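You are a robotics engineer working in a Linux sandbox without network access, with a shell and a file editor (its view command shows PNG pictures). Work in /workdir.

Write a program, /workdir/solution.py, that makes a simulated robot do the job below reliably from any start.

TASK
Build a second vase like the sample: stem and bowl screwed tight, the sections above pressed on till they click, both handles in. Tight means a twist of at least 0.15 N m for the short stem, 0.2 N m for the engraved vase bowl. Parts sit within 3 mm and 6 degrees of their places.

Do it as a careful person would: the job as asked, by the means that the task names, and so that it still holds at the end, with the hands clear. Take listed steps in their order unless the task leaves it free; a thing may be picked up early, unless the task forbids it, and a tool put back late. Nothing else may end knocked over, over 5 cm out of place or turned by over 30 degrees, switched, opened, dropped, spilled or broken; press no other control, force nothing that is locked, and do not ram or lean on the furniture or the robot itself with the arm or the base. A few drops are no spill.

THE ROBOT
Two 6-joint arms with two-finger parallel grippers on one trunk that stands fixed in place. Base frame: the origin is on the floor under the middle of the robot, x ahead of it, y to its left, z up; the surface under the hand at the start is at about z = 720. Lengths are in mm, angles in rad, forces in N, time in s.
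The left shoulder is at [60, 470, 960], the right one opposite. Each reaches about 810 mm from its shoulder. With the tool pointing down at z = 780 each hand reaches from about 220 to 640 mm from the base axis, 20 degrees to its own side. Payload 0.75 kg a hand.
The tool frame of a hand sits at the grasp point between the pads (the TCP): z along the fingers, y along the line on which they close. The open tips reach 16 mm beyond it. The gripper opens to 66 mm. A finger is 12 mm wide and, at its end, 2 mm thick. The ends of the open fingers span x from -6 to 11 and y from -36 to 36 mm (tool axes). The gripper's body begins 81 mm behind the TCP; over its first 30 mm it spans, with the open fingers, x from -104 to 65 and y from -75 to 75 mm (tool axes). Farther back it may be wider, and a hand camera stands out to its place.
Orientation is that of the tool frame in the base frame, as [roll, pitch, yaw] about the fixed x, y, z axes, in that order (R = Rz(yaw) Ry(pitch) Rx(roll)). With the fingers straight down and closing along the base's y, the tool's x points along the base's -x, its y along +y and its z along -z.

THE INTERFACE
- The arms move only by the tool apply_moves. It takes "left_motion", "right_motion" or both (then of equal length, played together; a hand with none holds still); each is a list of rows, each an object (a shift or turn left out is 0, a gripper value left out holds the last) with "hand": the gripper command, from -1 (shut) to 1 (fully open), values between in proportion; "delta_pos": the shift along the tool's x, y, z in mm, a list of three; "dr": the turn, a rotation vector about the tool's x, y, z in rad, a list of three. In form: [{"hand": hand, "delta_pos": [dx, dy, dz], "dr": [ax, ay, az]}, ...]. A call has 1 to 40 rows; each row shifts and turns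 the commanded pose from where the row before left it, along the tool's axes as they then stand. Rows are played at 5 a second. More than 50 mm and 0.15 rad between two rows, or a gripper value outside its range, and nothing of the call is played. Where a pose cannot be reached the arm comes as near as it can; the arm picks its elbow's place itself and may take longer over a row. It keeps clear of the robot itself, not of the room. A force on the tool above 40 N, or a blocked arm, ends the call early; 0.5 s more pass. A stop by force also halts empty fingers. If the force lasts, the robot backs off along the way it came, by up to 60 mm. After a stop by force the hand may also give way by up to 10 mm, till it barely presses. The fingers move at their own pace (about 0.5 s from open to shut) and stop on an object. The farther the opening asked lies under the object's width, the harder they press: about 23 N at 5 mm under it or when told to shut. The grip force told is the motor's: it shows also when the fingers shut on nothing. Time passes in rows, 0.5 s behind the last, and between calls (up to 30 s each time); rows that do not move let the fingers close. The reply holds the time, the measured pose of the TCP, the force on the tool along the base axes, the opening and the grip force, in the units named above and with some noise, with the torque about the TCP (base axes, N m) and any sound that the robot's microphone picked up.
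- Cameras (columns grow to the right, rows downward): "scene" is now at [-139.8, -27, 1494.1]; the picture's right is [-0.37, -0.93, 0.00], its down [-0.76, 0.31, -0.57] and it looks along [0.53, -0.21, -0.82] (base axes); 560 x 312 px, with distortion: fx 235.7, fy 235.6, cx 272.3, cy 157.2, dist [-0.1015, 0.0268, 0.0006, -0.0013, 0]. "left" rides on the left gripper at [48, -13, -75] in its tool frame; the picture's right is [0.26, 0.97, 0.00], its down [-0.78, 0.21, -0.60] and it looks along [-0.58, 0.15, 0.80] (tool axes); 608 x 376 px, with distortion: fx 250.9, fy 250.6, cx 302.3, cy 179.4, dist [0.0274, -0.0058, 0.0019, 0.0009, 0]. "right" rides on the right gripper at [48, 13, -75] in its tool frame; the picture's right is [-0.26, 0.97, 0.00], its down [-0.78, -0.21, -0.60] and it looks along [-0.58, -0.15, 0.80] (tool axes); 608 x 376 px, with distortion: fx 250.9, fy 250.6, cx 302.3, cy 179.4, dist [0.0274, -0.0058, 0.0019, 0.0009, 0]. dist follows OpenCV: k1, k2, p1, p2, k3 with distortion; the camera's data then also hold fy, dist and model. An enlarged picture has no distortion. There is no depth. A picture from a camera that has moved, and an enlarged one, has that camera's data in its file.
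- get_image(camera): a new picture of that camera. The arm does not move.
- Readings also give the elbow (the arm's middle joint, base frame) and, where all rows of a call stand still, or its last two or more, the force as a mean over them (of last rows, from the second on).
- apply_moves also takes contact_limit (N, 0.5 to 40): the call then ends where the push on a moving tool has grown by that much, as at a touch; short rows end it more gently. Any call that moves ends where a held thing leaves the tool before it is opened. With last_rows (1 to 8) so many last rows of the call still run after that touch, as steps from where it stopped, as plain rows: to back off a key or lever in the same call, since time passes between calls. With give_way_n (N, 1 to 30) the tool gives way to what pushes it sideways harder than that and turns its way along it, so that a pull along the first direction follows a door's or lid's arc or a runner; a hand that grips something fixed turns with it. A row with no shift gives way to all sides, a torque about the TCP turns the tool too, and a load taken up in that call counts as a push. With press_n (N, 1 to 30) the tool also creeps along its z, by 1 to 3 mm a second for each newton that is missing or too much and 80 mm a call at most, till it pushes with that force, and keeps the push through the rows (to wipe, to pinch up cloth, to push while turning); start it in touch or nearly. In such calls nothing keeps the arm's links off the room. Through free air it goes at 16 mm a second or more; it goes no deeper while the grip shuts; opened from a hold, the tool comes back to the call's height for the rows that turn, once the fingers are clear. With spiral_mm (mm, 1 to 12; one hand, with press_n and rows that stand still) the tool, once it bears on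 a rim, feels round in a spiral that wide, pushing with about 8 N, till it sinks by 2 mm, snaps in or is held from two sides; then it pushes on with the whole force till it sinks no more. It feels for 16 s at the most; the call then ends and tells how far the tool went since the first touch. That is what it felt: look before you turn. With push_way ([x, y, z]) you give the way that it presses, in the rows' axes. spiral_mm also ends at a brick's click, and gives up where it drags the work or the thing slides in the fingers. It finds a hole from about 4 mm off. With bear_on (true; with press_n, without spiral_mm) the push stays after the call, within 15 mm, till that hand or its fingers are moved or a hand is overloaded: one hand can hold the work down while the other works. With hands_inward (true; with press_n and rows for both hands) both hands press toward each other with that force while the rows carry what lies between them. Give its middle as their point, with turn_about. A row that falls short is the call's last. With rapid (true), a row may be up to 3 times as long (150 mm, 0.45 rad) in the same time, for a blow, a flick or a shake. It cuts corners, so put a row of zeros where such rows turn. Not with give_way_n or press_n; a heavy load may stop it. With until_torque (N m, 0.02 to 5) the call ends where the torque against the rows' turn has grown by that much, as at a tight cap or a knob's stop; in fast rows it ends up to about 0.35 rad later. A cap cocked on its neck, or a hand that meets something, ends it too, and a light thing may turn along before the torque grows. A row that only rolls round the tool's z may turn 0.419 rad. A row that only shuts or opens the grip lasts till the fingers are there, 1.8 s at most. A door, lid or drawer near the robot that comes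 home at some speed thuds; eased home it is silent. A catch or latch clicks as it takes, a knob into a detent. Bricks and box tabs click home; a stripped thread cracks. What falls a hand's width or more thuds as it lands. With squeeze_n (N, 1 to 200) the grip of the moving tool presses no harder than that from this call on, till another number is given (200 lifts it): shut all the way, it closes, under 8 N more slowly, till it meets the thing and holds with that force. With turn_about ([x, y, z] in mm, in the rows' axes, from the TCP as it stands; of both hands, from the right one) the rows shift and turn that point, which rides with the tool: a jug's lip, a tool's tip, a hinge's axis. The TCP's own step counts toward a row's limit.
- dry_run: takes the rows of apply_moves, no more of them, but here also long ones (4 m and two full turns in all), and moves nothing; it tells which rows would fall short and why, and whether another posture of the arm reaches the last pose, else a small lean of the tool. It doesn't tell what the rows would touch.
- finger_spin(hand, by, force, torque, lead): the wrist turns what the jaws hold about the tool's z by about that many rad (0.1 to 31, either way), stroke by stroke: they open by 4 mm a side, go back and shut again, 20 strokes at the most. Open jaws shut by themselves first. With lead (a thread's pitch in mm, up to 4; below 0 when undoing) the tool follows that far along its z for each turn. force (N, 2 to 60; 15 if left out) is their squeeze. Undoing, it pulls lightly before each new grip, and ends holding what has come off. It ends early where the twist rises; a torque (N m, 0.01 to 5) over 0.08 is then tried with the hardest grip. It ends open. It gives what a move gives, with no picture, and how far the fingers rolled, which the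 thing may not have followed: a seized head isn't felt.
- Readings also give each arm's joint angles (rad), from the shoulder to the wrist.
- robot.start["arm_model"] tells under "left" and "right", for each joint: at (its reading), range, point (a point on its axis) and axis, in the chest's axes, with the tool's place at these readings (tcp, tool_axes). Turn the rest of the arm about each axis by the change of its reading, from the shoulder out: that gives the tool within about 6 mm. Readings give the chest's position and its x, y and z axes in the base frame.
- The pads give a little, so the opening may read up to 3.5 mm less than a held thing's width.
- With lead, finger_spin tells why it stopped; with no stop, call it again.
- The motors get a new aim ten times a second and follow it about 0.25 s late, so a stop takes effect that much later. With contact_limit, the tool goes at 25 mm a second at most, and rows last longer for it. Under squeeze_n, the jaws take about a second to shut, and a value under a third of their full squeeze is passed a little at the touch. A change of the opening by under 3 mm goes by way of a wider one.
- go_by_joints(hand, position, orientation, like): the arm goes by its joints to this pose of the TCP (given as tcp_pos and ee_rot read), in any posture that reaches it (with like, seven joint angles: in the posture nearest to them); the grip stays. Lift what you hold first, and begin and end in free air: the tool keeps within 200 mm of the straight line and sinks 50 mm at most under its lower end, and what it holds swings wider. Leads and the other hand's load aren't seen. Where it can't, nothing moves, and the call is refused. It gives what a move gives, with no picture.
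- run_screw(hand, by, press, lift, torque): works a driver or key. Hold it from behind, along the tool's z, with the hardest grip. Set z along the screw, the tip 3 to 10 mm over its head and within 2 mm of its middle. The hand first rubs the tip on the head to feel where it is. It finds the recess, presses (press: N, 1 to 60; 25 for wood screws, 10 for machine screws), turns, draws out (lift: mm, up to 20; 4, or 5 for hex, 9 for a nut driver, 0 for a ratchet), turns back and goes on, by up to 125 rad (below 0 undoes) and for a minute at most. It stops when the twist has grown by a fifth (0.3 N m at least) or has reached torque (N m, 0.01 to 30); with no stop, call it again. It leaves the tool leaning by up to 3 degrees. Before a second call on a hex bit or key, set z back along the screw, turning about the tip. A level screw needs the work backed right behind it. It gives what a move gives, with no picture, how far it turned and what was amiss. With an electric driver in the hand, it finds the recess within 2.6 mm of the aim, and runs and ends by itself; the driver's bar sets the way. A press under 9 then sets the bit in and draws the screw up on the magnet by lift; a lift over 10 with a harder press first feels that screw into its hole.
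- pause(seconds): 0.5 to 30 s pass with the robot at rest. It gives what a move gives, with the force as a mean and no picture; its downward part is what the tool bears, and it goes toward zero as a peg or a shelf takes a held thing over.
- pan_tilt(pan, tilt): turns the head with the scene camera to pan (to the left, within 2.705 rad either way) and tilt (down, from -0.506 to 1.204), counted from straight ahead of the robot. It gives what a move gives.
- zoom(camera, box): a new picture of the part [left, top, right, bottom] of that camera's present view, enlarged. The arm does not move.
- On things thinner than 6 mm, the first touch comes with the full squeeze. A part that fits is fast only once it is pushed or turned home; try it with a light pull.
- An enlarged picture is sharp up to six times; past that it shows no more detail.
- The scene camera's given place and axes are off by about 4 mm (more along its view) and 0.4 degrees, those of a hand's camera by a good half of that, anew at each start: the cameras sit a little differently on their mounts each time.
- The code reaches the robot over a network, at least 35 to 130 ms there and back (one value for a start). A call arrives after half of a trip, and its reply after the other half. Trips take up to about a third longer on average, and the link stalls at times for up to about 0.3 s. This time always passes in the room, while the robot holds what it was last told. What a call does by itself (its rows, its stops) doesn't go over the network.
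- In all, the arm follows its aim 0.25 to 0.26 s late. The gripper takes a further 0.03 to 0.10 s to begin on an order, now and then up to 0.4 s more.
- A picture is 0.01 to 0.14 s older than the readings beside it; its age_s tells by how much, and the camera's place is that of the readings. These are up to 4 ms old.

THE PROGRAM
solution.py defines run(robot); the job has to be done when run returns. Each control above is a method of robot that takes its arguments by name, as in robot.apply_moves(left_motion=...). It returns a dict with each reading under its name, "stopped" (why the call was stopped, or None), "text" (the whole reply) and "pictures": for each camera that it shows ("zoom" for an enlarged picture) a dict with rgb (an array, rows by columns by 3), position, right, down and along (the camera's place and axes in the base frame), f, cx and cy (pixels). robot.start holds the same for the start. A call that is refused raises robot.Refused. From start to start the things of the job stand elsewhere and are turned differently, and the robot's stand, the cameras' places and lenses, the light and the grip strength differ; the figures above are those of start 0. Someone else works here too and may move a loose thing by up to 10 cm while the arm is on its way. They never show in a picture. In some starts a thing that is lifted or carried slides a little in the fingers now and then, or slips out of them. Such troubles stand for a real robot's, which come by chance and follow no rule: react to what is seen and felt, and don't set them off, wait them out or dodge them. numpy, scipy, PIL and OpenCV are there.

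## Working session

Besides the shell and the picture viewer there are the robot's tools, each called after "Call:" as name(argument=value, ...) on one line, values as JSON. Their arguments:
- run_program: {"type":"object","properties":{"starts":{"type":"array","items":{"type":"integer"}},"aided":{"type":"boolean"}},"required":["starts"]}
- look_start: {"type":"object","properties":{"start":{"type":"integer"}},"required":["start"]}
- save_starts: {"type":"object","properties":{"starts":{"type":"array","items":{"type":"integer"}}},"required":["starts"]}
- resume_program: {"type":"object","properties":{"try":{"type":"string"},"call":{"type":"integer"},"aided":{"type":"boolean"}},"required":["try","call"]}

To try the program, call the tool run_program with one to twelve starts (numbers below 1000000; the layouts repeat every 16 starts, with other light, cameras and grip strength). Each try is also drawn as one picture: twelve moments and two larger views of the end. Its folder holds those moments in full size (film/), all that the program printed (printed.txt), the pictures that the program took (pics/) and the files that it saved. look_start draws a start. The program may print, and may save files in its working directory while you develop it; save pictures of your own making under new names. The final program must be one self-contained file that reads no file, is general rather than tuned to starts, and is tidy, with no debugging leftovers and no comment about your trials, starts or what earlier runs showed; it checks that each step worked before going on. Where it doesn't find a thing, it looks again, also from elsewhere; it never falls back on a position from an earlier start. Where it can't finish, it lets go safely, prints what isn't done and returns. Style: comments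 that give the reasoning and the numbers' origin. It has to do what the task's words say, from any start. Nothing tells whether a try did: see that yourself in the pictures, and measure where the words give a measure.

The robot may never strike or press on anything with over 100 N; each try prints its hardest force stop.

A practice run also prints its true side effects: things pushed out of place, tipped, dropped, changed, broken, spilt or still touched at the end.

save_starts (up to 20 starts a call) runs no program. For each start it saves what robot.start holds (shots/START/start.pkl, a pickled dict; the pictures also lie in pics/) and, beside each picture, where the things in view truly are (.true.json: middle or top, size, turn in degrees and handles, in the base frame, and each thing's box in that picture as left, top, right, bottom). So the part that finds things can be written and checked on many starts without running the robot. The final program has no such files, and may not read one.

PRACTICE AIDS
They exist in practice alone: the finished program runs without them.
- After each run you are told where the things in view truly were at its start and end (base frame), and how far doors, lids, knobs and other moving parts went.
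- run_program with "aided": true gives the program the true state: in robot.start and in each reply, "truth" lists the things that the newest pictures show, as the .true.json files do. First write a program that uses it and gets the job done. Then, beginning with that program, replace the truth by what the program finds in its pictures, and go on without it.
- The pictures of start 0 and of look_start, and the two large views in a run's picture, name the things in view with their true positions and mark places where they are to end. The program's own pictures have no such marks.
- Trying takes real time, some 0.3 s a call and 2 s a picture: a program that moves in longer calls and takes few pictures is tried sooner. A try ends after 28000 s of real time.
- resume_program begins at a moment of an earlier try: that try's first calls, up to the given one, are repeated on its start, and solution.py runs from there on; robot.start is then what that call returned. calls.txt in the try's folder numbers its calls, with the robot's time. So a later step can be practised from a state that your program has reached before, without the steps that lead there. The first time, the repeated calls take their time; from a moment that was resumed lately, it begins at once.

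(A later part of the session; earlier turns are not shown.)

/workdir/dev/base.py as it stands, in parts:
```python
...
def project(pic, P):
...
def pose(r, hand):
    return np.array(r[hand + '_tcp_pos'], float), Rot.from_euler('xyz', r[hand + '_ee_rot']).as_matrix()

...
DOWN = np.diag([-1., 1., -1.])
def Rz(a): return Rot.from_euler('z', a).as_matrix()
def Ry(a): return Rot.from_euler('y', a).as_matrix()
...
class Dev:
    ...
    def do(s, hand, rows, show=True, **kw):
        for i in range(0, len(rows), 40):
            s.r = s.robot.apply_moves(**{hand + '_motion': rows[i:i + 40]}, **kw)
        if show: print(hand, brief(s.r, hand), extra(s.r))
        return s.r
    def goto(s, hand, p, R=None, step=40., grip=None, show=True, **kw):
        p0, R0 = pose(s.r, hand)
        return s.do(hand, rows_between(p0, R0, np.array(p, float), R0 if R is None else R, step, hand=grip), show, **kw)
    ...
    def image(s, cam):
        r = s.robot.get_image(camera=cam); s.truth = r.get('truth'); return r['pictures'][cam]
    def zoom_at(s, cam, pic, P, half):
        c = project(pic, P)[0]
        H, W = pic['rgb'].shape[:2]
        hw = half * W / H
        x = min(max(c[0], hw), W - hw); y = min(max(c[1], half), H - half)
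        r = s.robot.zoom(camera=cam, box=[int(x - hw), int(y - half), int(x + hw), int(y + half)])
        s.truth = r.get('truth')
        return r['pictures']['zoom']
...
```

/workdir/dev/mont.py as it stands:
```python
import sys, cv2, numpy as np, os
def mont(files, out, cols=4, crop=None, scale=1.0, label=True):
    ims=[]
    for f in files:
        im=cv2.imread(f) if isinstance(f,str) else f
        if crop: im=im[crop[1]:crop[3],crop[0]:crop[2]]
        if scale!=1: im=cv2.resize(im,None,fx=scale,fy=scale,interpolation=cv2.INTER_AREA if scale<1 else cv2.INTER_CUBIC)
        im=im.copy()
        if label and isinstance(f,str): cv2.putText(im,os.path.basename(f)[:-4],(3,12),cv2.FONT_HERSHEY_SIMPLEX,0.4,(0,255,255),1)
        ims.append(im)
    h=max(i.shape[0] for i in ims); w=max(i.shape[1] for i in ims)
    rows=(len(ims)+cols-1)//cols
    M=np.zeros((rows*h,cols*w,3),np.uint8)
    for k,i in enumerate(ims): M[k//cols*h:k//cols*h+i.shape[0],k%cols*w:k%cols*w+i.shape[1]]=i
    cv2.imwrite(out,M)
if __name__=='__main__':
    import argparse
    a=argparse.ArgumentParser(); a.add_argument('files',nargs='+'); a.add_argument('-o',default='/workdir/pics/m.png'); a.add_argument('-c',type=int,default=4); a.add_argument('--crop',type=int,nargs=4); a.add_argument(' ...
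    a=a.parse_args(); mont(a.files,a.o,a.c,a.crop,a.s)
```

```bash
cd /workdir; cat > dev/kin.py <<'EOF'
import numpy as np
from scipy.spatial.transform import Rotation as Rot
class Kin:
    J=[0,1,3,4,5,6]
    def __init__(s, start, hand):
        m=start['arm_model'][hand]
        C=np.array(start['chest axes']).T; c=np.array(start['chest position'])
        s.at=np.array(m['at'])[s.J]; s.pt=np.array(m['point'])[s.J]@C.T+c; s.ax=np.array(m['axis'])[s.J]@C.T
        s.ax/=np.linalg.norm(s.ax,axis=1)[:,None]
        s.tcp=C@np.array(m['tcp'])+c; s.R0=Rot.from_matrix(C@np.array(m['tool_axes']).T).as_matrix()
        s.range=np.array(m['range'])[s.J]
    def fk(s,q,jac=False):
        R=np.eye(3); t=np.zeros(3); A=[];P=[]
        for i in range(6):
            A.append(R@s.ax[i]); P.append(R@s.pt[i]+t)
            Ri=Rot.from_rotvec(s.ax[i]*(q[i]-s.at[i])).as_matrix()
            t=t+R@(s.pt[i]-Ri@s.pt[i]); R=R@Ri
        p=R@s.tcp+t
        if jac:
            A=np.array(A);P=np.array(P)
            return p,R@s.R0,np.vstack([np.cross(A,p-P).T,A.T])
        return p,R@s.R0
    def ik(s,p,R,q):
        q=np.array(q,float)
        for i in range(30):
            a,B,J=s.fk(q,True)
            e=np.r_[p-a,Rot.from_matrix(R@B.T).as_rotvec()]
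            dq=np.linalg.solve(J,e); q+=dq*min(1,0.4/np.abs(dq).max()) if np.abs(dq).max()>0 else 0
            if np.abs(dq).max()<1e-6: break
        return q
EOF
cat > dev/an1.py <<'EOF'
import pickle,sys,numpy as np
sys.path.insert(0,'dev')
from kin import *
from base import *
st=pickle.load(open('shots/0/start.pkl','rb'))
K=Kin(st,'right')
p=np.array([420.,-50,900]);R=DOWN.copy()
np.set_printoptions(precision=1,suppress=True,linewidth=200)
q0=None
for v,dr,t,pm,e,F,T,q in pickle.load(open('runs/005_start0/log.pkl','rb')):
    p=p+v; R=Rot.from_rotvec(dr).as_matrix()@R
    q=np.array(q)[K.J]; qc=K.ik(p,R,q)
    if q0 is None: q0=qc
    f=lambda a:' '.join('%4.0f'%x for x in a*1000)
    print(f(qc-q0),'|',f(q-q0),'|',f(q-qc),'|',np.array(pm)-K.fk(q)[0])
EOF
python3 dev/an1.py | head -70
```

```text
   0    0    0    0    0    0 |    2   -3    2    2    7    3 |    2   -3    2    2    7    3 | [-0.1  0.  -0.6]
   0    0    0    0    0    0 |    2   -3    2    2    7    3 |    2   -3    2    2    7    3 | [-0.   0.  -0.5]
   0    0    0    0    0    0 |    2   -3    2    2    7    3 |    2   -3    2    2    7    3 | [ 0.1  0.  -0.5]
   0    0    0    0    0    0 |    2   -3    2    2    7    3 |    2   -3    2    2    7    3 | [ 0.2  0.1 -0.4]
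  -1    3   -6   -0    3   -1 |    2    1   -3    2   11    3 |    3   -3    3    2    8    4 | [0.3 0.1 0.5]
  -3    7  -13   -0    6   -3 |   -0    4  -10    2   14    1 |    2   -3    3    2    8    3 | [ 0.   0.1 -0.2]
  -4   10  -19   -0    9   -4 |   -2    6  -12    2   14   -1 |    2   -5    7    2    6    3 | [-0.6  0.8  0.1]
  -5   14  -25   -0   12   -5 |   -3   10  -19    2   18   -2 |    2   -4    6    2    7    3 | [-0.1  0.3  0.5]
  -7   17  -32   -0   15   -7 |   -3   13  -26    2   19   -2 |    3   -5    6    2    5    4 | [-0.4  0.  -0.2]
  -8   21  -38   -0   18   -8 |   -5   18  -36    2   24   -4 |    3   -3    2    2    7    4 | [-0.3  0.  -0.1]
 -10   24  -45   -0   21  -10 |   -7   22  -45    2   30   -6 |    2   -3    0    2    9    3 | [-0.7  0.4 -0.5]
 -11   28  -52   -0   24  -11 |   -9   27  -54    2   33   -8 |    1   -1   -2    2    9    2 | [-0.7  0.3 -0. ]
 -10   24  -45   -0   21  -10 |   -9   27  -54    2   33   -8 |    0    2   -9    2   12    1 | [-0.6  0.3 -0. ]
  -8   21  -38   -0   18   -8 |   -9   27  -54    2   33   -8 |   -1    6  -16    2   16   -0 | [-0.4  0.5 -0. ]
  -7   17  -32   -0   15   -7 |   -9   29  -50    2   28   -8 |   -3   11  -18    2   14   -2 | [-0.4  0.8  0.5]
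  -5   14  -25   -0   12   -5 |   -9   29  -43    2   24   -8 |   -4   15  -18    2   13   -3 | [-0.2  0.5  0.8]
  -4   10  -19   -0    9   -4 |   -9   29  -29    2   18   -8 |   -5   18  -10    2   10   -4 | [-0.   0.9  0.6]
  -3    7  -13   -0    6   -3 |   -9   29  -26    2   14   -8 |   -7   22  -13    2    8   -6 | [-0.8  0.5  0.3]
  -1    3   -6   -0    3   -1 |   -9   29  -15    2   11   -8 |   -8   25   -9    2    8   -7 | [-0.5  0.8  0.4]
  -0   -0    0    0   -0   -0 |   -7   24  -10    2    9   -6 |   -7   24  -10    2    9   -6 | [-0.4  0.1  0.1]
   1    4   -7    0    3    1 |   -7   24  -10    2    9   -6 |   -9   20   -3    2    6   -8 | [-0.8  0.5  0.2]
   2    8  -15    0    7    2 |   -3   24  -12    2   12   -4 |   -6   16    3    2    6   -7 | [-0.3 -0.1  0.4]
   4   12  -22    0   10    4 |   -3   24  -17    2   16   -2 |   -7   12    5    2    6   -6 | [-0.4  0.4  0.7]
   5   16  -30    0   14    5 |   -2   22  -24    2   18   -2 |   -7    6    6    2    5   -7 | [-0.4  0.1 -0.4]
   6   20  -37    0   17    6 |   -0   22  -36    2   24    1 |   -6    2    1    2    7   -5 | [-0.3 -0.1 -0.2]
   7   24  -45    0   21    7 |   -0   22  -40    2   26    1 |   -7   -3    5    2    5   -7 | [-0.6  0.3 -0.3]
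   8   28  -53    0   24    8 |   -0   24  -47    2   30    1 |   -9   -5    6    2    6   -8 | [-0.5  0.4  0.1]
   9   33  -61    0   28    9 |    2   29  -57    2   35    3 |   -8   -4    4    2    7   -7 | [-0.5  0.6 -0. ]
   8   28  -53    0   24    8 |    2   32  -61    2   35    3 |   -7    3   -8    2   11   -6 | [-0.3  0.6  0.5]
   7   24  -45    0   21    7 |    2   32  -61    2   33    3 |   -5    7  -16    2   12   -5 | [-0.3  0.6  0.4]
   6   20  -37    0   17    6 |    2   32  -59    2   31    3 |   -4   12  -22    2   14   -3 | [-0.6  0.5  0.1]
   5   16  -30    0   14    5 |    2   32  -47    2   26    3 |   -3   16  -17    2   13   -2 | [-0.5  0.5  0.3]
   4   12  -22    0   10    4 |    2   32  -41    2   23    3 |   -2   20  -19    2   13   -1 | [-0.4  0.7  0. ]
   2    8  -15    0    7    2 |    2   32  -31    2   19    3 |   -1   24  -16    2   13    0 | [-0.5  1.   0.4]
   1    4   -7    0    3    1 |    2   31  -21    2   14    3 |    0   27  -14    2   11    1 | [-0.3  0.5  0.5]
   0   -0    0   -0   -0    0 |    2   25  -12    2   11    3 |    2   25  -12    2   11    3 | [-0.4  0.5 -0.2]
  -0   -1   -2   -0    3    0 |    2   25  -12    2   11    3 |    2   25  -10    2    8    3 | [-0.4  0.4 -0.2]
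  -0   -1   -5   -0    6    0 |    2   25  -12    2   12    3 |    2   26   -7    2    6    3 | [-0.5  0.2  0.1]
  -0   -1   -7   -0    9    0 |    2   24  -12    2   12    3 |    2   25   -5    2    3    3 | [-0.5  0.1 -0.2]
  -0   -2  -10   -0   12    0 |    2   22  -12    2   14    3 |    2   24   -2    2    3    3 | [-0.6  0.3  0.5]
  -0   -2  -12   -0   15    0 |    2   20  -12    2   23    3 |    2   22    0    2    9    3 | [-0.2  0.3 -0.5]
  -0   -3  -15   -0   18    0 |    2   20  -12    2   23    3 |    2   22    3    2    6    2 | [-0.1  0.3 -0.2]
  -0   -3  -17   -0   21    0 |    2   20  -14    2   26    3 |    2   23    3    2    6    2 | [-0.3  0.2 -0.2]
  -0   -4  -20   -0   24    0 |    2   20  -19    2   30    3 |    2   23    1    2    7    2 | [-0.1  0.1  0.3]
  -0   -3  -17   -0   21    0 |    2   20  -19    2   30    3 |    2   23   -2    2   10    2 | [0.  0.1 0.5]
  -0   -3  -15   -0   18    0 |    2   18  -21    2   28    3 |    2   20   -6    2   11    2 | [-0.2 -0.1 -1.1]
  -0   -2  -12   -0   15    0 |    2   18  -21    2   24    3 |    2   20   -9    2   10    3 | [-0.2 -0.2 -0.9]
  -0   -2  -10   -0   12    0 |    2   18  -21    2   24    3 |    2   20  -11    2   13    3 | [-0.1 -0.1 -0.5]
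  -0   -1   -7   -0    9    0 |    2   18  -17    2   16    1 |    2   19  -10    2    7    1 | [-0.4  0.2 -0.6]
  -0   -1   -5   -0    6    0 |    2   18  -15    2   16    1 |    2   19  -10    2   10    1 | [-0.1  0.4 -0.1]
  -0   -1   -2   -0    3    0 |    2   18  -15    2   14    1 |    2   18  -13    2   11    1 | [-0.1  0.3 -0.1]
   0   -0    0    0   -0    0 |    2   18  -15    2   12    1 |    2   18  -15    2   12    1 | [-0.2  0.1 -0.1]
   0    3   12    0  -14   -0 |    2   18   -7    2    0    1 |    2   15  -19    2   15    1 | [-0.  -0.3 -0.2]
   0    6   23    0  -29   -0 |   -0   18    7    2  -17    1 |   -0   12  -16    2   12    1 | [-0.9  0.6 -0.2]
   0    9   33    0  -43   -0 |   -0   18   21    2  -31    1 |   -0    9  -12    2   12    1 | [-0.6  0.8 -0.1]
   0   13   44    0  -56   -0 |   -0   18   35    2  -47    1 |   -0    5   -9    2   10    1 | [-0.8  0.9 -0.3]
   0   17   53    0  -70   -0 |   -0   18   44    2  -61    1 |   -0    1   -9    2    9    1 | [-0.9  0.6 -0.6]
   0   21   62    0  -83   -0 |   -0   18   53    2  -75    1 |   -0   -3   -9    2    8    1 | [-0.9  0.5 -0.7]
   0   25   71    0  -96   -0 |   -0   22   58    2  -85    1 |   -0   -4  -13    2   11    1 | [-0.9  0.7  0.2]
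   0   30   79    0 -109   -0 |   -0   24   68    2  -99    1 |   -0   -6  -11    2   10    1 | [-0.5  0.7 -0. ]
   0   30   79    0 -109   -0 |   -0   25   68    2  -99    1 |   -0   -5  -11    2   10    1 | [-0.5  0.5  0. ]
   0   30   79    0 -109   -0 |   -0   27   70    2  -99    1 |   -0   -3   -9    2   10    1 | [-0.4  0.7 -0.1]
   0   30   79    0 -109   -0 |   -0   27   70    2  -99    1 |   -0   -3   -9    2   10    1 | [-0.4  0.6 -0.3]
  -0    0   -0   -0    0   -0 |   -0   24    9    2    2    1 |   -0   24    9    2    2    1 | [-0.4  0.4  0.1]
  -0    0   -0    0    0   -0 |   -0   24    7    2    4    1 |   -0   24    7    2    4    1 | [-0.5  0.2  0.4]
  -0    0   -0    0    0   -0 |   -0   22    7    2    5    1 |   -0   22    7    2    5    1 | [-0.1  0.4 -0. ]
   0    0    0   -0   -0    0 |   -0   22    6    4    5    1 |   -0   22    6    4    5    1 | [-0.2  0.1  0.3]
  -2   -8   14    7  -14   -3 |   -0   20    6    4    2    1 |    2   27   -8   -2   16    4 | [0.1 0.3 0.1]
  -5  -15   28   13  -28   -6 |   -2   15   11   13  -16   -2 |    2   30  -17    0   12    4 | [-0.3  0.5  0.7]
  -7  -23   42   20  -42  -10 |   -3    4   28   20  -35   -4 |    4   26  -14    1    7    5 | [-0.2 -0.3 -0.5]Exception ignored on flushing sys.stdout:
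BrokenPipeError: [Errno 32] Broken pipe
```

```bash
cd /workdir; cat > dev/an2.py <<'EOF'
import pickle,sys,numpy as np
sys.path.insert(0,'dev')
from kin import *
from base import *
st=pickle.load(open('shots/0/start.pkl','rb'))
K=Kin(st,'right')
p=np.array([420.,-50,900]);R=DOWN.copy()
np.set_printoptions(precision=3,suppress=True,linewidth=200)
E=[];TT=[];Q=[]
for v,dr,t,pm,e,F,T,q in pickle.load(open('runs/005_start0/log.pkl','rb')):
    p=p+v; R=Rot.from_rotvec(dr).as_matrix()@R
    q=np.array(q)[K.J]; qc=K.ik(p,R,q)
    qm=K.ik(np.array(pm),Rot.from_euler('xyz',e).as_matrix(),q)
    J=K.fk(q,True)[2].copy(); J[:3]/=1000
    TT.append(J.T@np.r_[F,T]); E.append(qm-qc); Q.append(qm-q)
E=np.array(E);TT=np.array(TT)
for i in range(6):
    A=np.c_[E[:,i],np.ones(len(E))]; c=np.linalg.lstsq(A,TT[:,i],rcond=None)[0]
    print(i,c,np.std(TT[:,i]-A@c),np.std(TT[:,i]),TT[:,i].min(),TT[:,i].max())
print(np.mean(Q,0)*1000,np.std(Q,0)*1000,q)
print(J)
EOF
python3 dev/an2.py; python3 -c "
import cv2
im=cv2.imread('/workdir/runs/003_start0/pics/006_scene.png'); cv2.imwrite('/workdir/pics/m.png',cv2.resize(im,None,fx=2,fy=2,interpolation=cv2.INTER_CUBIC))"; python3 dev/mont.py shots/{1,2,3,4,5,6,7,8,9,10,11,12}/pics/000_scene.png -c 3 -o pics/m2.png
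```

```text
0 [18.118  0.008] 0.2846267543644905 0.29089250718583254 -0.6196132052345781 0.6887000560967125
1 [-11.274   0.271] 0.6641893338391647 0.6764354802710405 -1.3352168619096547 1.6145467858769946
2 [109.334   0.608] 0.6736165588018673 1.1368741323478981 -1.9307720673254072 1.910724279531093
3 [-4.971  0.008] 0.10928467133891158 0.10973750325900819 -0.24089159837231977 0.24511017768179244
4 [-83.538   0.662] 0.8163040814438549 0.8677475813974304 -1.4766704188963182 1.3954441331013396
5 [5.685 0.006] 0.022762361034843023 0.03207466210902309 -0.06939882862197246 0.07056659530359675
[ 0.495  0.353 -0.547  0.617  0.349  0.514] [0.703 0.985 1.573 0.732 1.477 1.027] [0.859 0.808 0.874 0.    1.484 0.857]
[[-0.417 -0.045 -0.152 -0.151 -0.13  -0.   ]
 [ 0.36  -0.052 -0.176  0.13  -0.151 -0.   ]
 [ 0.    -0.551 -0.293 -0.     0.005  0.   ]
 [ 0.    -0.757 -0.757  0.649 -0.757 -0.016]
 [ 0.     0.653  0.653  0.752  0.653 -0.018]
 [ 1.     0.     0.    -0.111  0.    -1.   ]]
```

View /workdir/pics/m2.png

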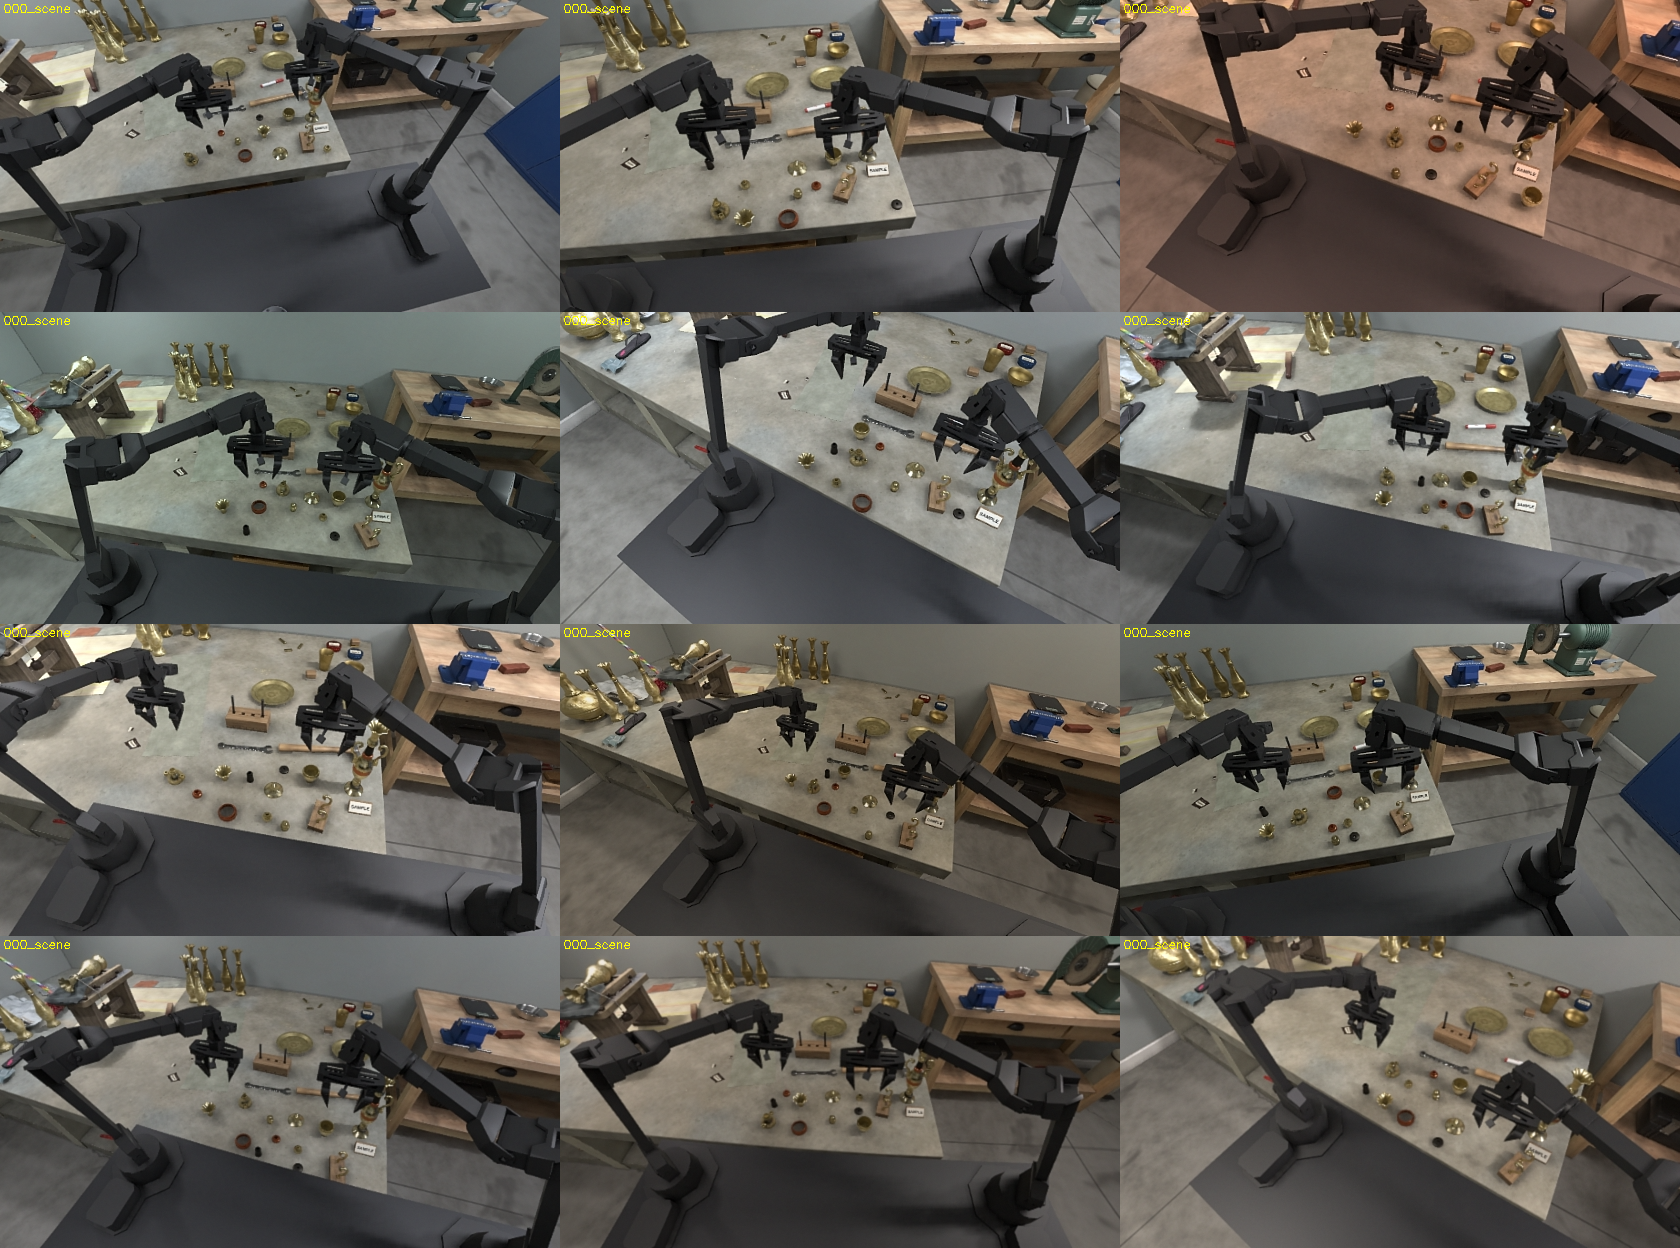

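```bash
cd /workdir; cat >> dev/base.py <<'EOF'

import pickle
SHOULDER = {'left': np.array([60., 470, 960]), 'right': np.array([60., -470, 960])}
def lean_pose(hand, P, lean, swing=0.):
    v = np.asarray(P)[:2] - SHOULDER[hand][:2]
    return Rz(math.atan2(v[1], v[0]) + swing) @ Ry(-lean) @ DOWN
class Rec:
    def __init__(s): s.items = []
    def add(s, **kw): s.items.append(kw)
    def save(s, name='rec.pkl'): pickle.dump(s.items, open(name, 'wb'))
def readings(r): return {k: v for k, v in r.items() if k not in ('pictures', 'text', 'arm_model')}
EOF
cat dev/base.py > solution.py; cat >> solution.py <<'EOF'

def run(robot):
    d = Dev(robot); rec = Rec()
    T = [(t['name'], np.array(t['centre']), max(t['size'])) for t in robot.start['truth']]
    home = {'left': [250, 520, 1060], 'right': [250, -520, 1060]}
    for h in home: d.goto(h, home[h], show=False)
    d.r = robot.pan_tilt(pan=0.1, tilt=0.95)
    pic = d.image('scene'); rec.add(kind='scene', pic=pic, truth=d.truth)
    for n, c, sz in T:
        if n in ('spanner', 'sample sign', 'handle block', 'sample vase'): continue
        rec.add(kind='scenezoom', name=n, pic=d.zoom_at('scene', pic, c, 26), truth=d.truth)
    for hand in ('left', 'right'):
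        for n, c, sz in T:
            if n in ('spanner', 'sample sign', 'handle block', 'sample vase'): continue
            if (c[1] > 50) != (hand == 'left'): continue
            for lean, back in ((0.85, 70), (0.0, 60)):
                R = lean_pose(hand, c, lean)
                p = c - R[:, 2] * back
                p[2] = max(p[2], 800 if hand == 'left' else 850)
                d.goto(hand, p + [0, 0, 60], R, show=False); d.goto(hand, p, R, show=False)
                pic = d.image(hand); rec.add(kind='wide', name=n, hand=hand, pic=pic, r=readings(d.r), truth=d.truth)
                dist = (c - pic['position']) @ pic['along']
                rec.add(kind='zoom', name=n, hand=hand, pic=d.zoom_at(hand, pic, c, max(32, 251 * (sz * 0.6 + 10) / dist)), r=readings(d.r), truth=d.truth)
                d.goto(hand, p + [0, 0, 60], R, show=False)
        d.goto(hand, home[hand], DOWN)
    rec.save()
EOF
```

```text
(no output)
```

Call:
run_program(starts=[7], aided=true)

```text
start 7: the program ran to its end; ended at 108 s after 138 calls; force stops 0; side effects: tv sample tipped; tv sample on the floor; tv sample was pushed out of place; tv sample was dropped, not set down; picture: runs/006_start7/film.png
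truly, at the start (base frame, mm): vase foot middle [397.0, 107.0, 741.0], turned 58.0 degrees; black foot bead middle [490.0, 86.0, 725.0], turned 131.0 degrees; scroll handle middle [345.0, -68.0, 773.0], turned -101.0 degrees; scroll handle middle [290.0, -58.0, 773.0], turned -101.0 degrees; short stem middle [263.0, 46.0, 740.0], turned -37.0 degrees; engraved vase bowl middle [465.0, -10.0, 748.0], turned -42.0 degrees; copper band middle [279.0, 235.0, 731.0], turned 143.0 degrees; lugged shoulder middle [382.0, 458.0, 745.0], turned 88.0 degrees; copper collar middle [330.0, 356.0, 730.0], turned 100.0 degrees; black neck middle [425.0, 195.0, 741.0], turned -110.0 degrees; round knop middle [286.0, 106.0, 734.0], turned -37.0 degrees; fluted mouth middle [414.0, 284.0, 743.0], turned 3.0 degrees; sample vase middle [455.0, -165.0, 864.0], turned -90.0 degrees; handle block middle [319.0, -56.0, 732.0], turned -11.0 degrees; sample sign middle [375.0, -185.0, 733.0], turned -90.0 degrees; spanner middle [570.0, 250.0, 725.0], turned -85.0 degrees
truly, at the end (base frame, mm): vase foot middle [397.0, 107.0, 741.0], turned 58.0 degrees; black foot bead middle [490.0, 86.0, 725.0], turned 131.0 degrees; scroll handle middle [345.0, -68.0, 773.0], turned -101.0 degrees; scroll handle middle [290.0, -58.0, 773.0], turned -101.0 degrees; short stem middle [263.0, 46.0, 740.0], turned -37.0 degrees; engraved vase bowl middle [465.0, -10.0, 748.0], turned -42.0 degrees; copper band middle [279.0, 235.0, 731.0], turned 143.0 degrees; lugged shoulder middle [382.0, 458.0, 745.0], turned 88.0 degrees; copper collar middle [330.0, 356.0, 730.0], turned 100.0 degrees; black neck middle [425.0, 195.0, 741.0], turned -110.0 degrees; round knop middle [286.0, 106.0, 734.0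], turned -37.0 degrees; fluted mouth middle [414.0, 284.0, 743.0], turned 3.0 degrees
left t=71.0 p=[246.8, 518.6, 1055.0] rot=[-3.126, 0.002, -3.135] F=[-0.6, -0.5, -2.0] T=[-0.03, -0.03, 0.03] gap=66.1 g=0.1  
right t=108.4 p=[248.6, -520.2, 1054.1] rot=[3.124, -0.014, -3.14] F=[-0.7, -0.4, -1.7] T=[0.01, -0.03, -0.05] gap=65.8 g=0.0  heard: thud
```

```bash
cd /workdir; python3 -c "
import pickle,sys,cv2
sys.path.insert(0,'dev')
from mont import mont
R=pickle.load(open('runs/006_start7/rec.pkl','rb'))
Z=[cv2.cvtColor(r['pic']['rgb'],cv2.COLOR_RGB2BGR) for r in R if r['kind']=='zoom']
print([r['name'] for r in R if r['kind']=='zoom'][::2])
mont(Z,'pics/m.png',6,crop=(130,0,478,376),scale=0.85)
"
```

```text
['vase foot', 'black foot bead', 'copper band', 'lugged shoulder', 'copper collar', 'black neck', 'round knop', 'fluted mouth', 'scroll handle', 'scroll handle', 'short stem', 'engraved vase bowl']
```

View /workdir/pics/m.png

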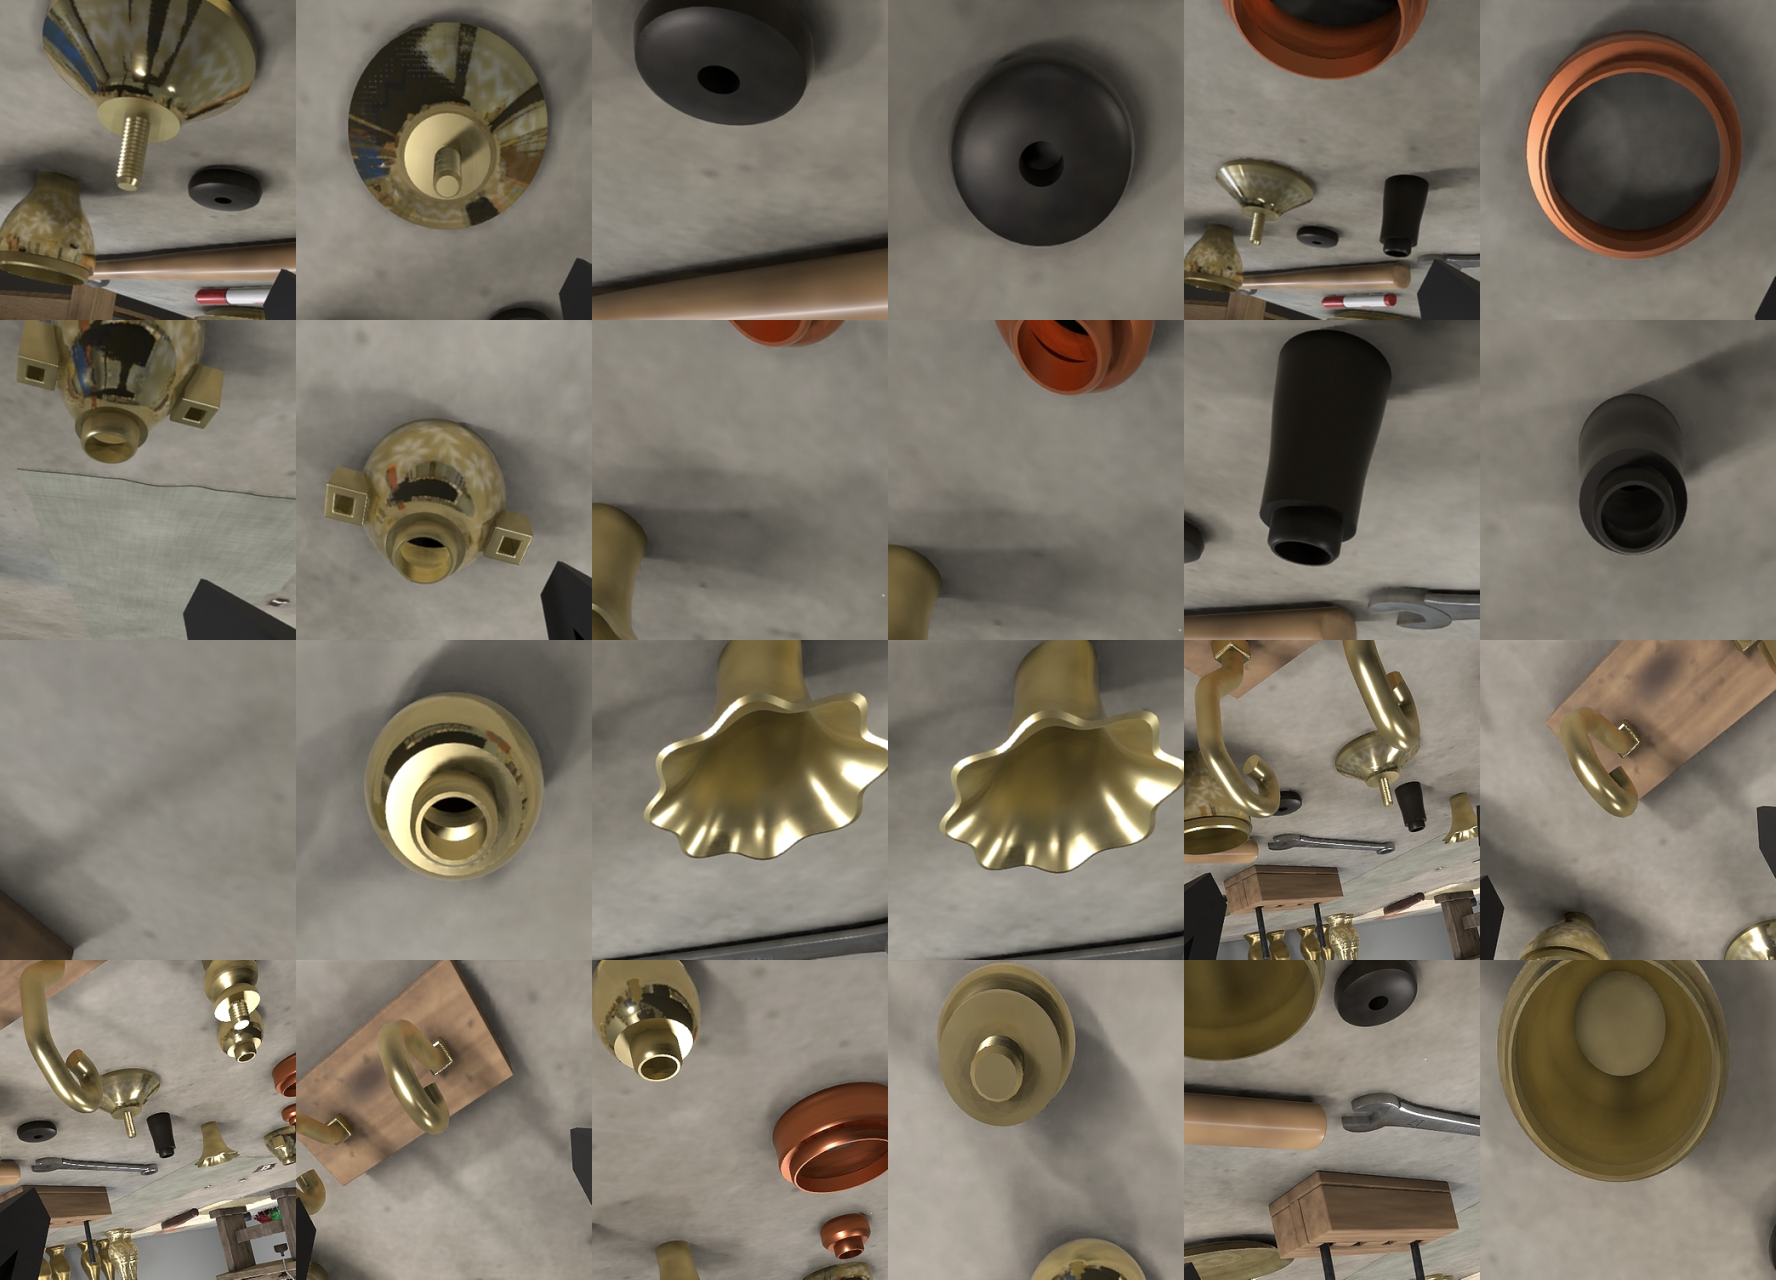

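```bash
cd /workdir; ls dev runs; python3 -c "
import pickle,sys,cv2,numpy as np
R=pickle.load(open('runs/006_start7/rec.pkl','rb'))
for r in R:
    if r['kind']=='wide':
        h=r['hand'];print(r['name'],h,r['r'][h+'_tcp_pos'],r['r'][h+'_ee_rot'],r['r'][h+'_joint angles'],r['r']['stopped'])
"; tail -n 12 runs/006_start7/calls.txt
```

```text
dev:
an1.py
an2.py
base.py
kin.py
mont.py
showlog.py

runs:
002_start1
003_start0
004_start0
005_start0
006_start7
vase foot left [363.5, 143.8, 801.0] [3.129, 0.857, 2.313] [0.826, 0.426, 0.0, 2.316, 0.017, -0.457, -0.019] None
vase foot left [400.4, 103.5, 806.9] [-3.14, 0.014, 2.321] [0.822, 0.686, 0.0, 1.4, 0.002, 1.042, 0.0] None
black foot bead left [453.4, 117.7, 809.8] [-3.138, 0.879, 2.415] [0.73, 0.545, 0.0, 2.004, -0.002, -0.284, 0.003] None
black foot bead left [492.6, 83.3, 804.1] [3.142, 0.005, 2.412] [0.73, 1.014, 0.0, 0.771, 0.0, 1.351, -0.002] None
copper band left [262.4, 256.7, 820.4] [3.142, 0.812, 2.323] [0.805, 0.105, 0.0, 2.84, -0.016, -0.614, 0.003] None
copper band left [281.4, 230.3, 804.1] [3.14, 0.0, 2.314] [0.826, 0.26, 0.0, 2.189, -0.003, 0.695, 0.0] None
lugged shoulder left [331.7, 442.5, 853.0] [3.138, 0.824, 3.072] [0.141, -0.161, 0.0, 2.906, -3.005, 0.428, 3.067] None
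lugged shoulder left [373.6, 454.9, 817.6] [-3.1, 0.133, 3.108] [0.021, 0.136, 0.0, 2.33, -3.058, -0.546, 3.056] None
copper collar left [320.4, 405.4, 856.6] [-3.096, 0.614, 2.894] [0.18, -0.257, 0.0, 2.787, -1.587, -0.086, 1.531] None
copper collar left [314.8, 403.0, 852.8] [-3.107, 0.606, 2.869] [0.202, -0.255, 0.0, 2.801, -1.506, -0.073, 1.447] None
black neck left [384.9, 224.3, 801.4] [3.136, 0.85, 2.487] [0.648, 0.368, 0.0, 2.456, -0.003, -0.531, -0.003] None
black neck left [429.0, 189.3, 806.7] [3.142, 0.008, 2.493] [0.651, 0.585, 0.0, 1.592, 0.0, 0.956, 0.0] None
round knop left [306.6, 161.7, 863.6] [-3.114, 0.644, 2.246] [0.876, 0.08, 0.0, 2.368, 0.675, 0.065, -0.691] None
round knop left [285.2, 109.0, 803.5] [3.136, 0.002, 2.129] [1.016, 0.496, 0.0, 1.772, -0.007, 0.874, 0.007] None
fluted mouth left [346.3, 246.2, 863.0] [3.112, 0.628, 2.482] [0.689, 0.002, 0.0, 2.471, -0.84, 0.065, 0.862] None
fluted mouth left [346.8, 249.8, 862.1] [3.119, 0.633, 2.498] [0.677, 0.0, 0.0, 2.482, -0.986, 0.051, 1.012] None
scroll handle right [314.8, -110.2, 851.7] [-3.14, 0.85, -2.187] [0.956, 0.243, 0.0, 2.334, 0.012, -0.284, -0.01] None
scroll handle right [349.4, -65.2, 854.7] [-3.138, 0.016, -2.19] [0.951, 0.602, 0.0, 1.377, -0.003, 1.148, 0.0] None
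scroll handle right [265.4, -101.1, 855.9] [3.136, 0.873, -2.094] [1.066, 0.195, 0.0, 2.412, 0.03, -0.337, -0.016] None
scroll handle right [294.8, -54.7, 856.0] [-3.133, 0.012, -2.089] [1.059, 0.539, 0.0, 1.484, -0.01, 1.108, 0.012] None
short stem right [247.7, -1.1, 861.4] [-3.139, 0.874, -1.946] [1.189, 0.356, 0.0, 2.093, -0.026, -0.183, 0.019] None
short stem right [265.4, 50.2, 856.0] [-3.141, 0.009, -1.945] [1.196, 0.843, 0.0, 0.927, 0.0, 1.365, -0.003] None
engraved vase bowl right [434.6, -49.8, 863.1] [-3.141, 0.878, -2.302] [0.845, 0.483, 0.0, 1.848, 0.049, -0.068, -0.047] None
engraved vase bowl right [460.8, -10.4, 913.4] [-3.142, 0.119, -2.293] [0.853, 1.086, 0.0, 0.267, -0.002, 1.67, 0.005] None
127 97.0 s apply_moves
128 99.0 s apply_moves
129 100.0 s apply_moves
130 100.0 s get_image
131 100.1 s zoom
132 101.1 s apply_moves
133 102.8 s apply_moves
134 103.6 s apply_moves
135 103.7 s get_image
136 103.7 s zoom
137 104.5 s apply_moves
138 108.4 s apply_moves
```

```bash
cd /workdir; cat dev/base.py > solution.py; cat >> solution.py <<'EOF'

def run(robot):
    d = Dev(robot); rec = Rec()
    d.goto('right', [250, -520, 1100], show=False)
    d.r = robot.pan_tilt(pan=0.35, tilt=0.6)
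    for R, p, grip in ((DOWN, [330, 150, 1080], 1), (Rz(-math.pi / 2) @ DOWN, [330, 150, 1080], 1), (Rz(-0.9) @ Ry(-0.9) @ DOWN, [380, 100, 1150], 0), (Rz(-0.9) @ Ry(-0.9) @ DOWN @ Rz(1.57), [380, 100, 1150], -1)):
        d.goto('left', p, R, grip=grip)
        d.do('left', [{}] * 4, show=False)
        pic = d.image('scene')
        P, Q = pose(d.r, 'left')
        rec.add(pic=d.zoom_at('scene', pic, P - Q[:, 2] * 80, 60), r=readings(d.r), hand=d.image('left'))
    rec.save()
EOF
```

```text
(no output)
```

Call:
run_program(starts=[1], aided=true)

```text
start 1: the program ran to its end; ended at 20 s after 22 calls; force stops 0; side effects: none; picture: runs/007_start1/film.png
truly, at the start (base frame, mm): vase foot middle [375.0, -125.0, 741.0], turned 25.0 degrees; black foot bead middle [597.0, -67.0, 725.0], turned -107.0 degrees; scroll handle middle [436.0, -258.0, 773.0], turned -94.0 degrees; scroll handle middle [380.0, -254.0, 773.0], turned -94.0 degrees; short stem middle [462.0, 48.0, 740.0], turned -71.0 degrees; engraved vase bowl middle [562.0, -201.0, 748.0], turned 84.0 degrees; copper band middle [386.0, 24.0, 731.0], turned -52.0 degrees; lugged shoulder middle [405.0, 253.0, 745.0], turned 40.0 degrees; copper collar middle [531.0, 121.0, 730.0], turned 89.0 degrees; black neck middle [438.0, 173.0, 741.0], turned -13.0 degrees; round knop middle [358.0, -329.0, 734.0], turned -109.0 degrees; fluted mouth middle [481.0, -71.0, 743.0], turned 156.0 degrees; sample vase middle [555.0, -315.0, 864.0], turned -90.0 degrees; handle block middle [409.0, -249.0, 732.0], turned -4.0 degrees; sample sign middle [475.0, -335.0, 733.0], turned -90.0 degrees; spanner middle [670.0, 100.0, 725.0], turned -85.0 degrees
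truly, at the end (base frame, mm): vase foot middle [375.0, -125.0, 741.0], turned 25.0 degrees; black foot bead middle [597.0, -67.0, 725.0], turned -107.0 degrees; scroll handle middle [436.0, -258.0, 773.0], turned -94.0 degrees; scroll handle middle [380.0, -254.0, 773.0], turned -94.0 degrees; short stem middle [462.0, 48.0, 740.0], turned -71.0 degrees; engraved vase bowl middle [562.0, -201.0, 748.0], turned 84.0 degrees; copper band middle [386.0, 24.0, 731.0], turned -52.0 degrees; lugged shoulder middle [405.0, 253.0, 745.0], turned 40.0 degrees; copper collar middle [531.0, 121.0, 730.0], turned 89.0 degrees; black neck middle [438.0, 173.0, 741.0], turned -13.0 degrees; round knop middle [358.0, -329.0, 734.0], turned -109.0 degrees; fluted mouth middle [481.0, -71.0, 743.0], turned 156.0 degrees; sample vase middle [555.0, -315.0, 864.0], turned -90.0 degrees
left t=5.0 p=[328.1, 147.8, 1071.8] rot=[3.126, -0.012, -3.14] F=[-0.5, -0.4, -1.1] T=[-0.03, 0.03, 0.02] gap=66.1 g=0.2  
left t=9.5 p=[329.8, 150.2, 1078.9] rot=[-3.14, -0.004, 1.572] F=[-0.1, 0.5, -0.6] T=[0.0, -0.02, 0.05] gap=66.1 g=0.1  
left t=13.3 p=[383.5, 104.0, 1156.4] rot=[-3.14, 0.909, 2.241] F=[3.1, -1.2, 1.4] T=[0.02, -0.02, -0.01] gap=32.9 g=0.1  
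left t=18.1 p=[379.1, 101.2, 1152.3] rot=[2.234, 0.006, 0.677] F=[1.6, -0.6, 0.6] T=[-0.02, -0.01, 0.04] gap=0.0 g=21.3
```

```bash
cd /workdir; python3 -c "
import pickle,sys,cv2,numpy as np
sys.path.insert(0,'dev')
from mont import mont
from base import *
R=pickle.load(open('runs/007_start1/rec.pkl','rb'))
Z=[]
for r in R:
    im=cv2.cvtColor(r['pic']['rgb'],cv2.COLOR_RGB2BGR); im=(255*(im/255.)**0.6).astype(np.uint8)
    p,Q=pose(r['r'],'left')
    for v,c in (([0,0,0],(0,0,255)),([48,-13,-75],(0,255,0)),([-104,0,-81],(255,0,0)),([65,0,-81],(255,255,0)),([0,75,-81],(0,255,255)),([0,-75,-81],(0,255,255)),([0,0,-200],(255,0,255))):
        cv2.circle(im,tuple(int(x) for x in project(r['pic'],p+Q@v)[0]),3,c,-1)
    Z.append(cv2.resize(im,(608,339)))
for r in R[1:]: Z.append((255*(cv2.cvtColor(r['hand']['rgb'],cv2.COLOR_RGB2BGR)/255.)**0.6).astype(np.uint8))
mont(Z,'pics/m.png',3)
"
```

```text
(no output)
```

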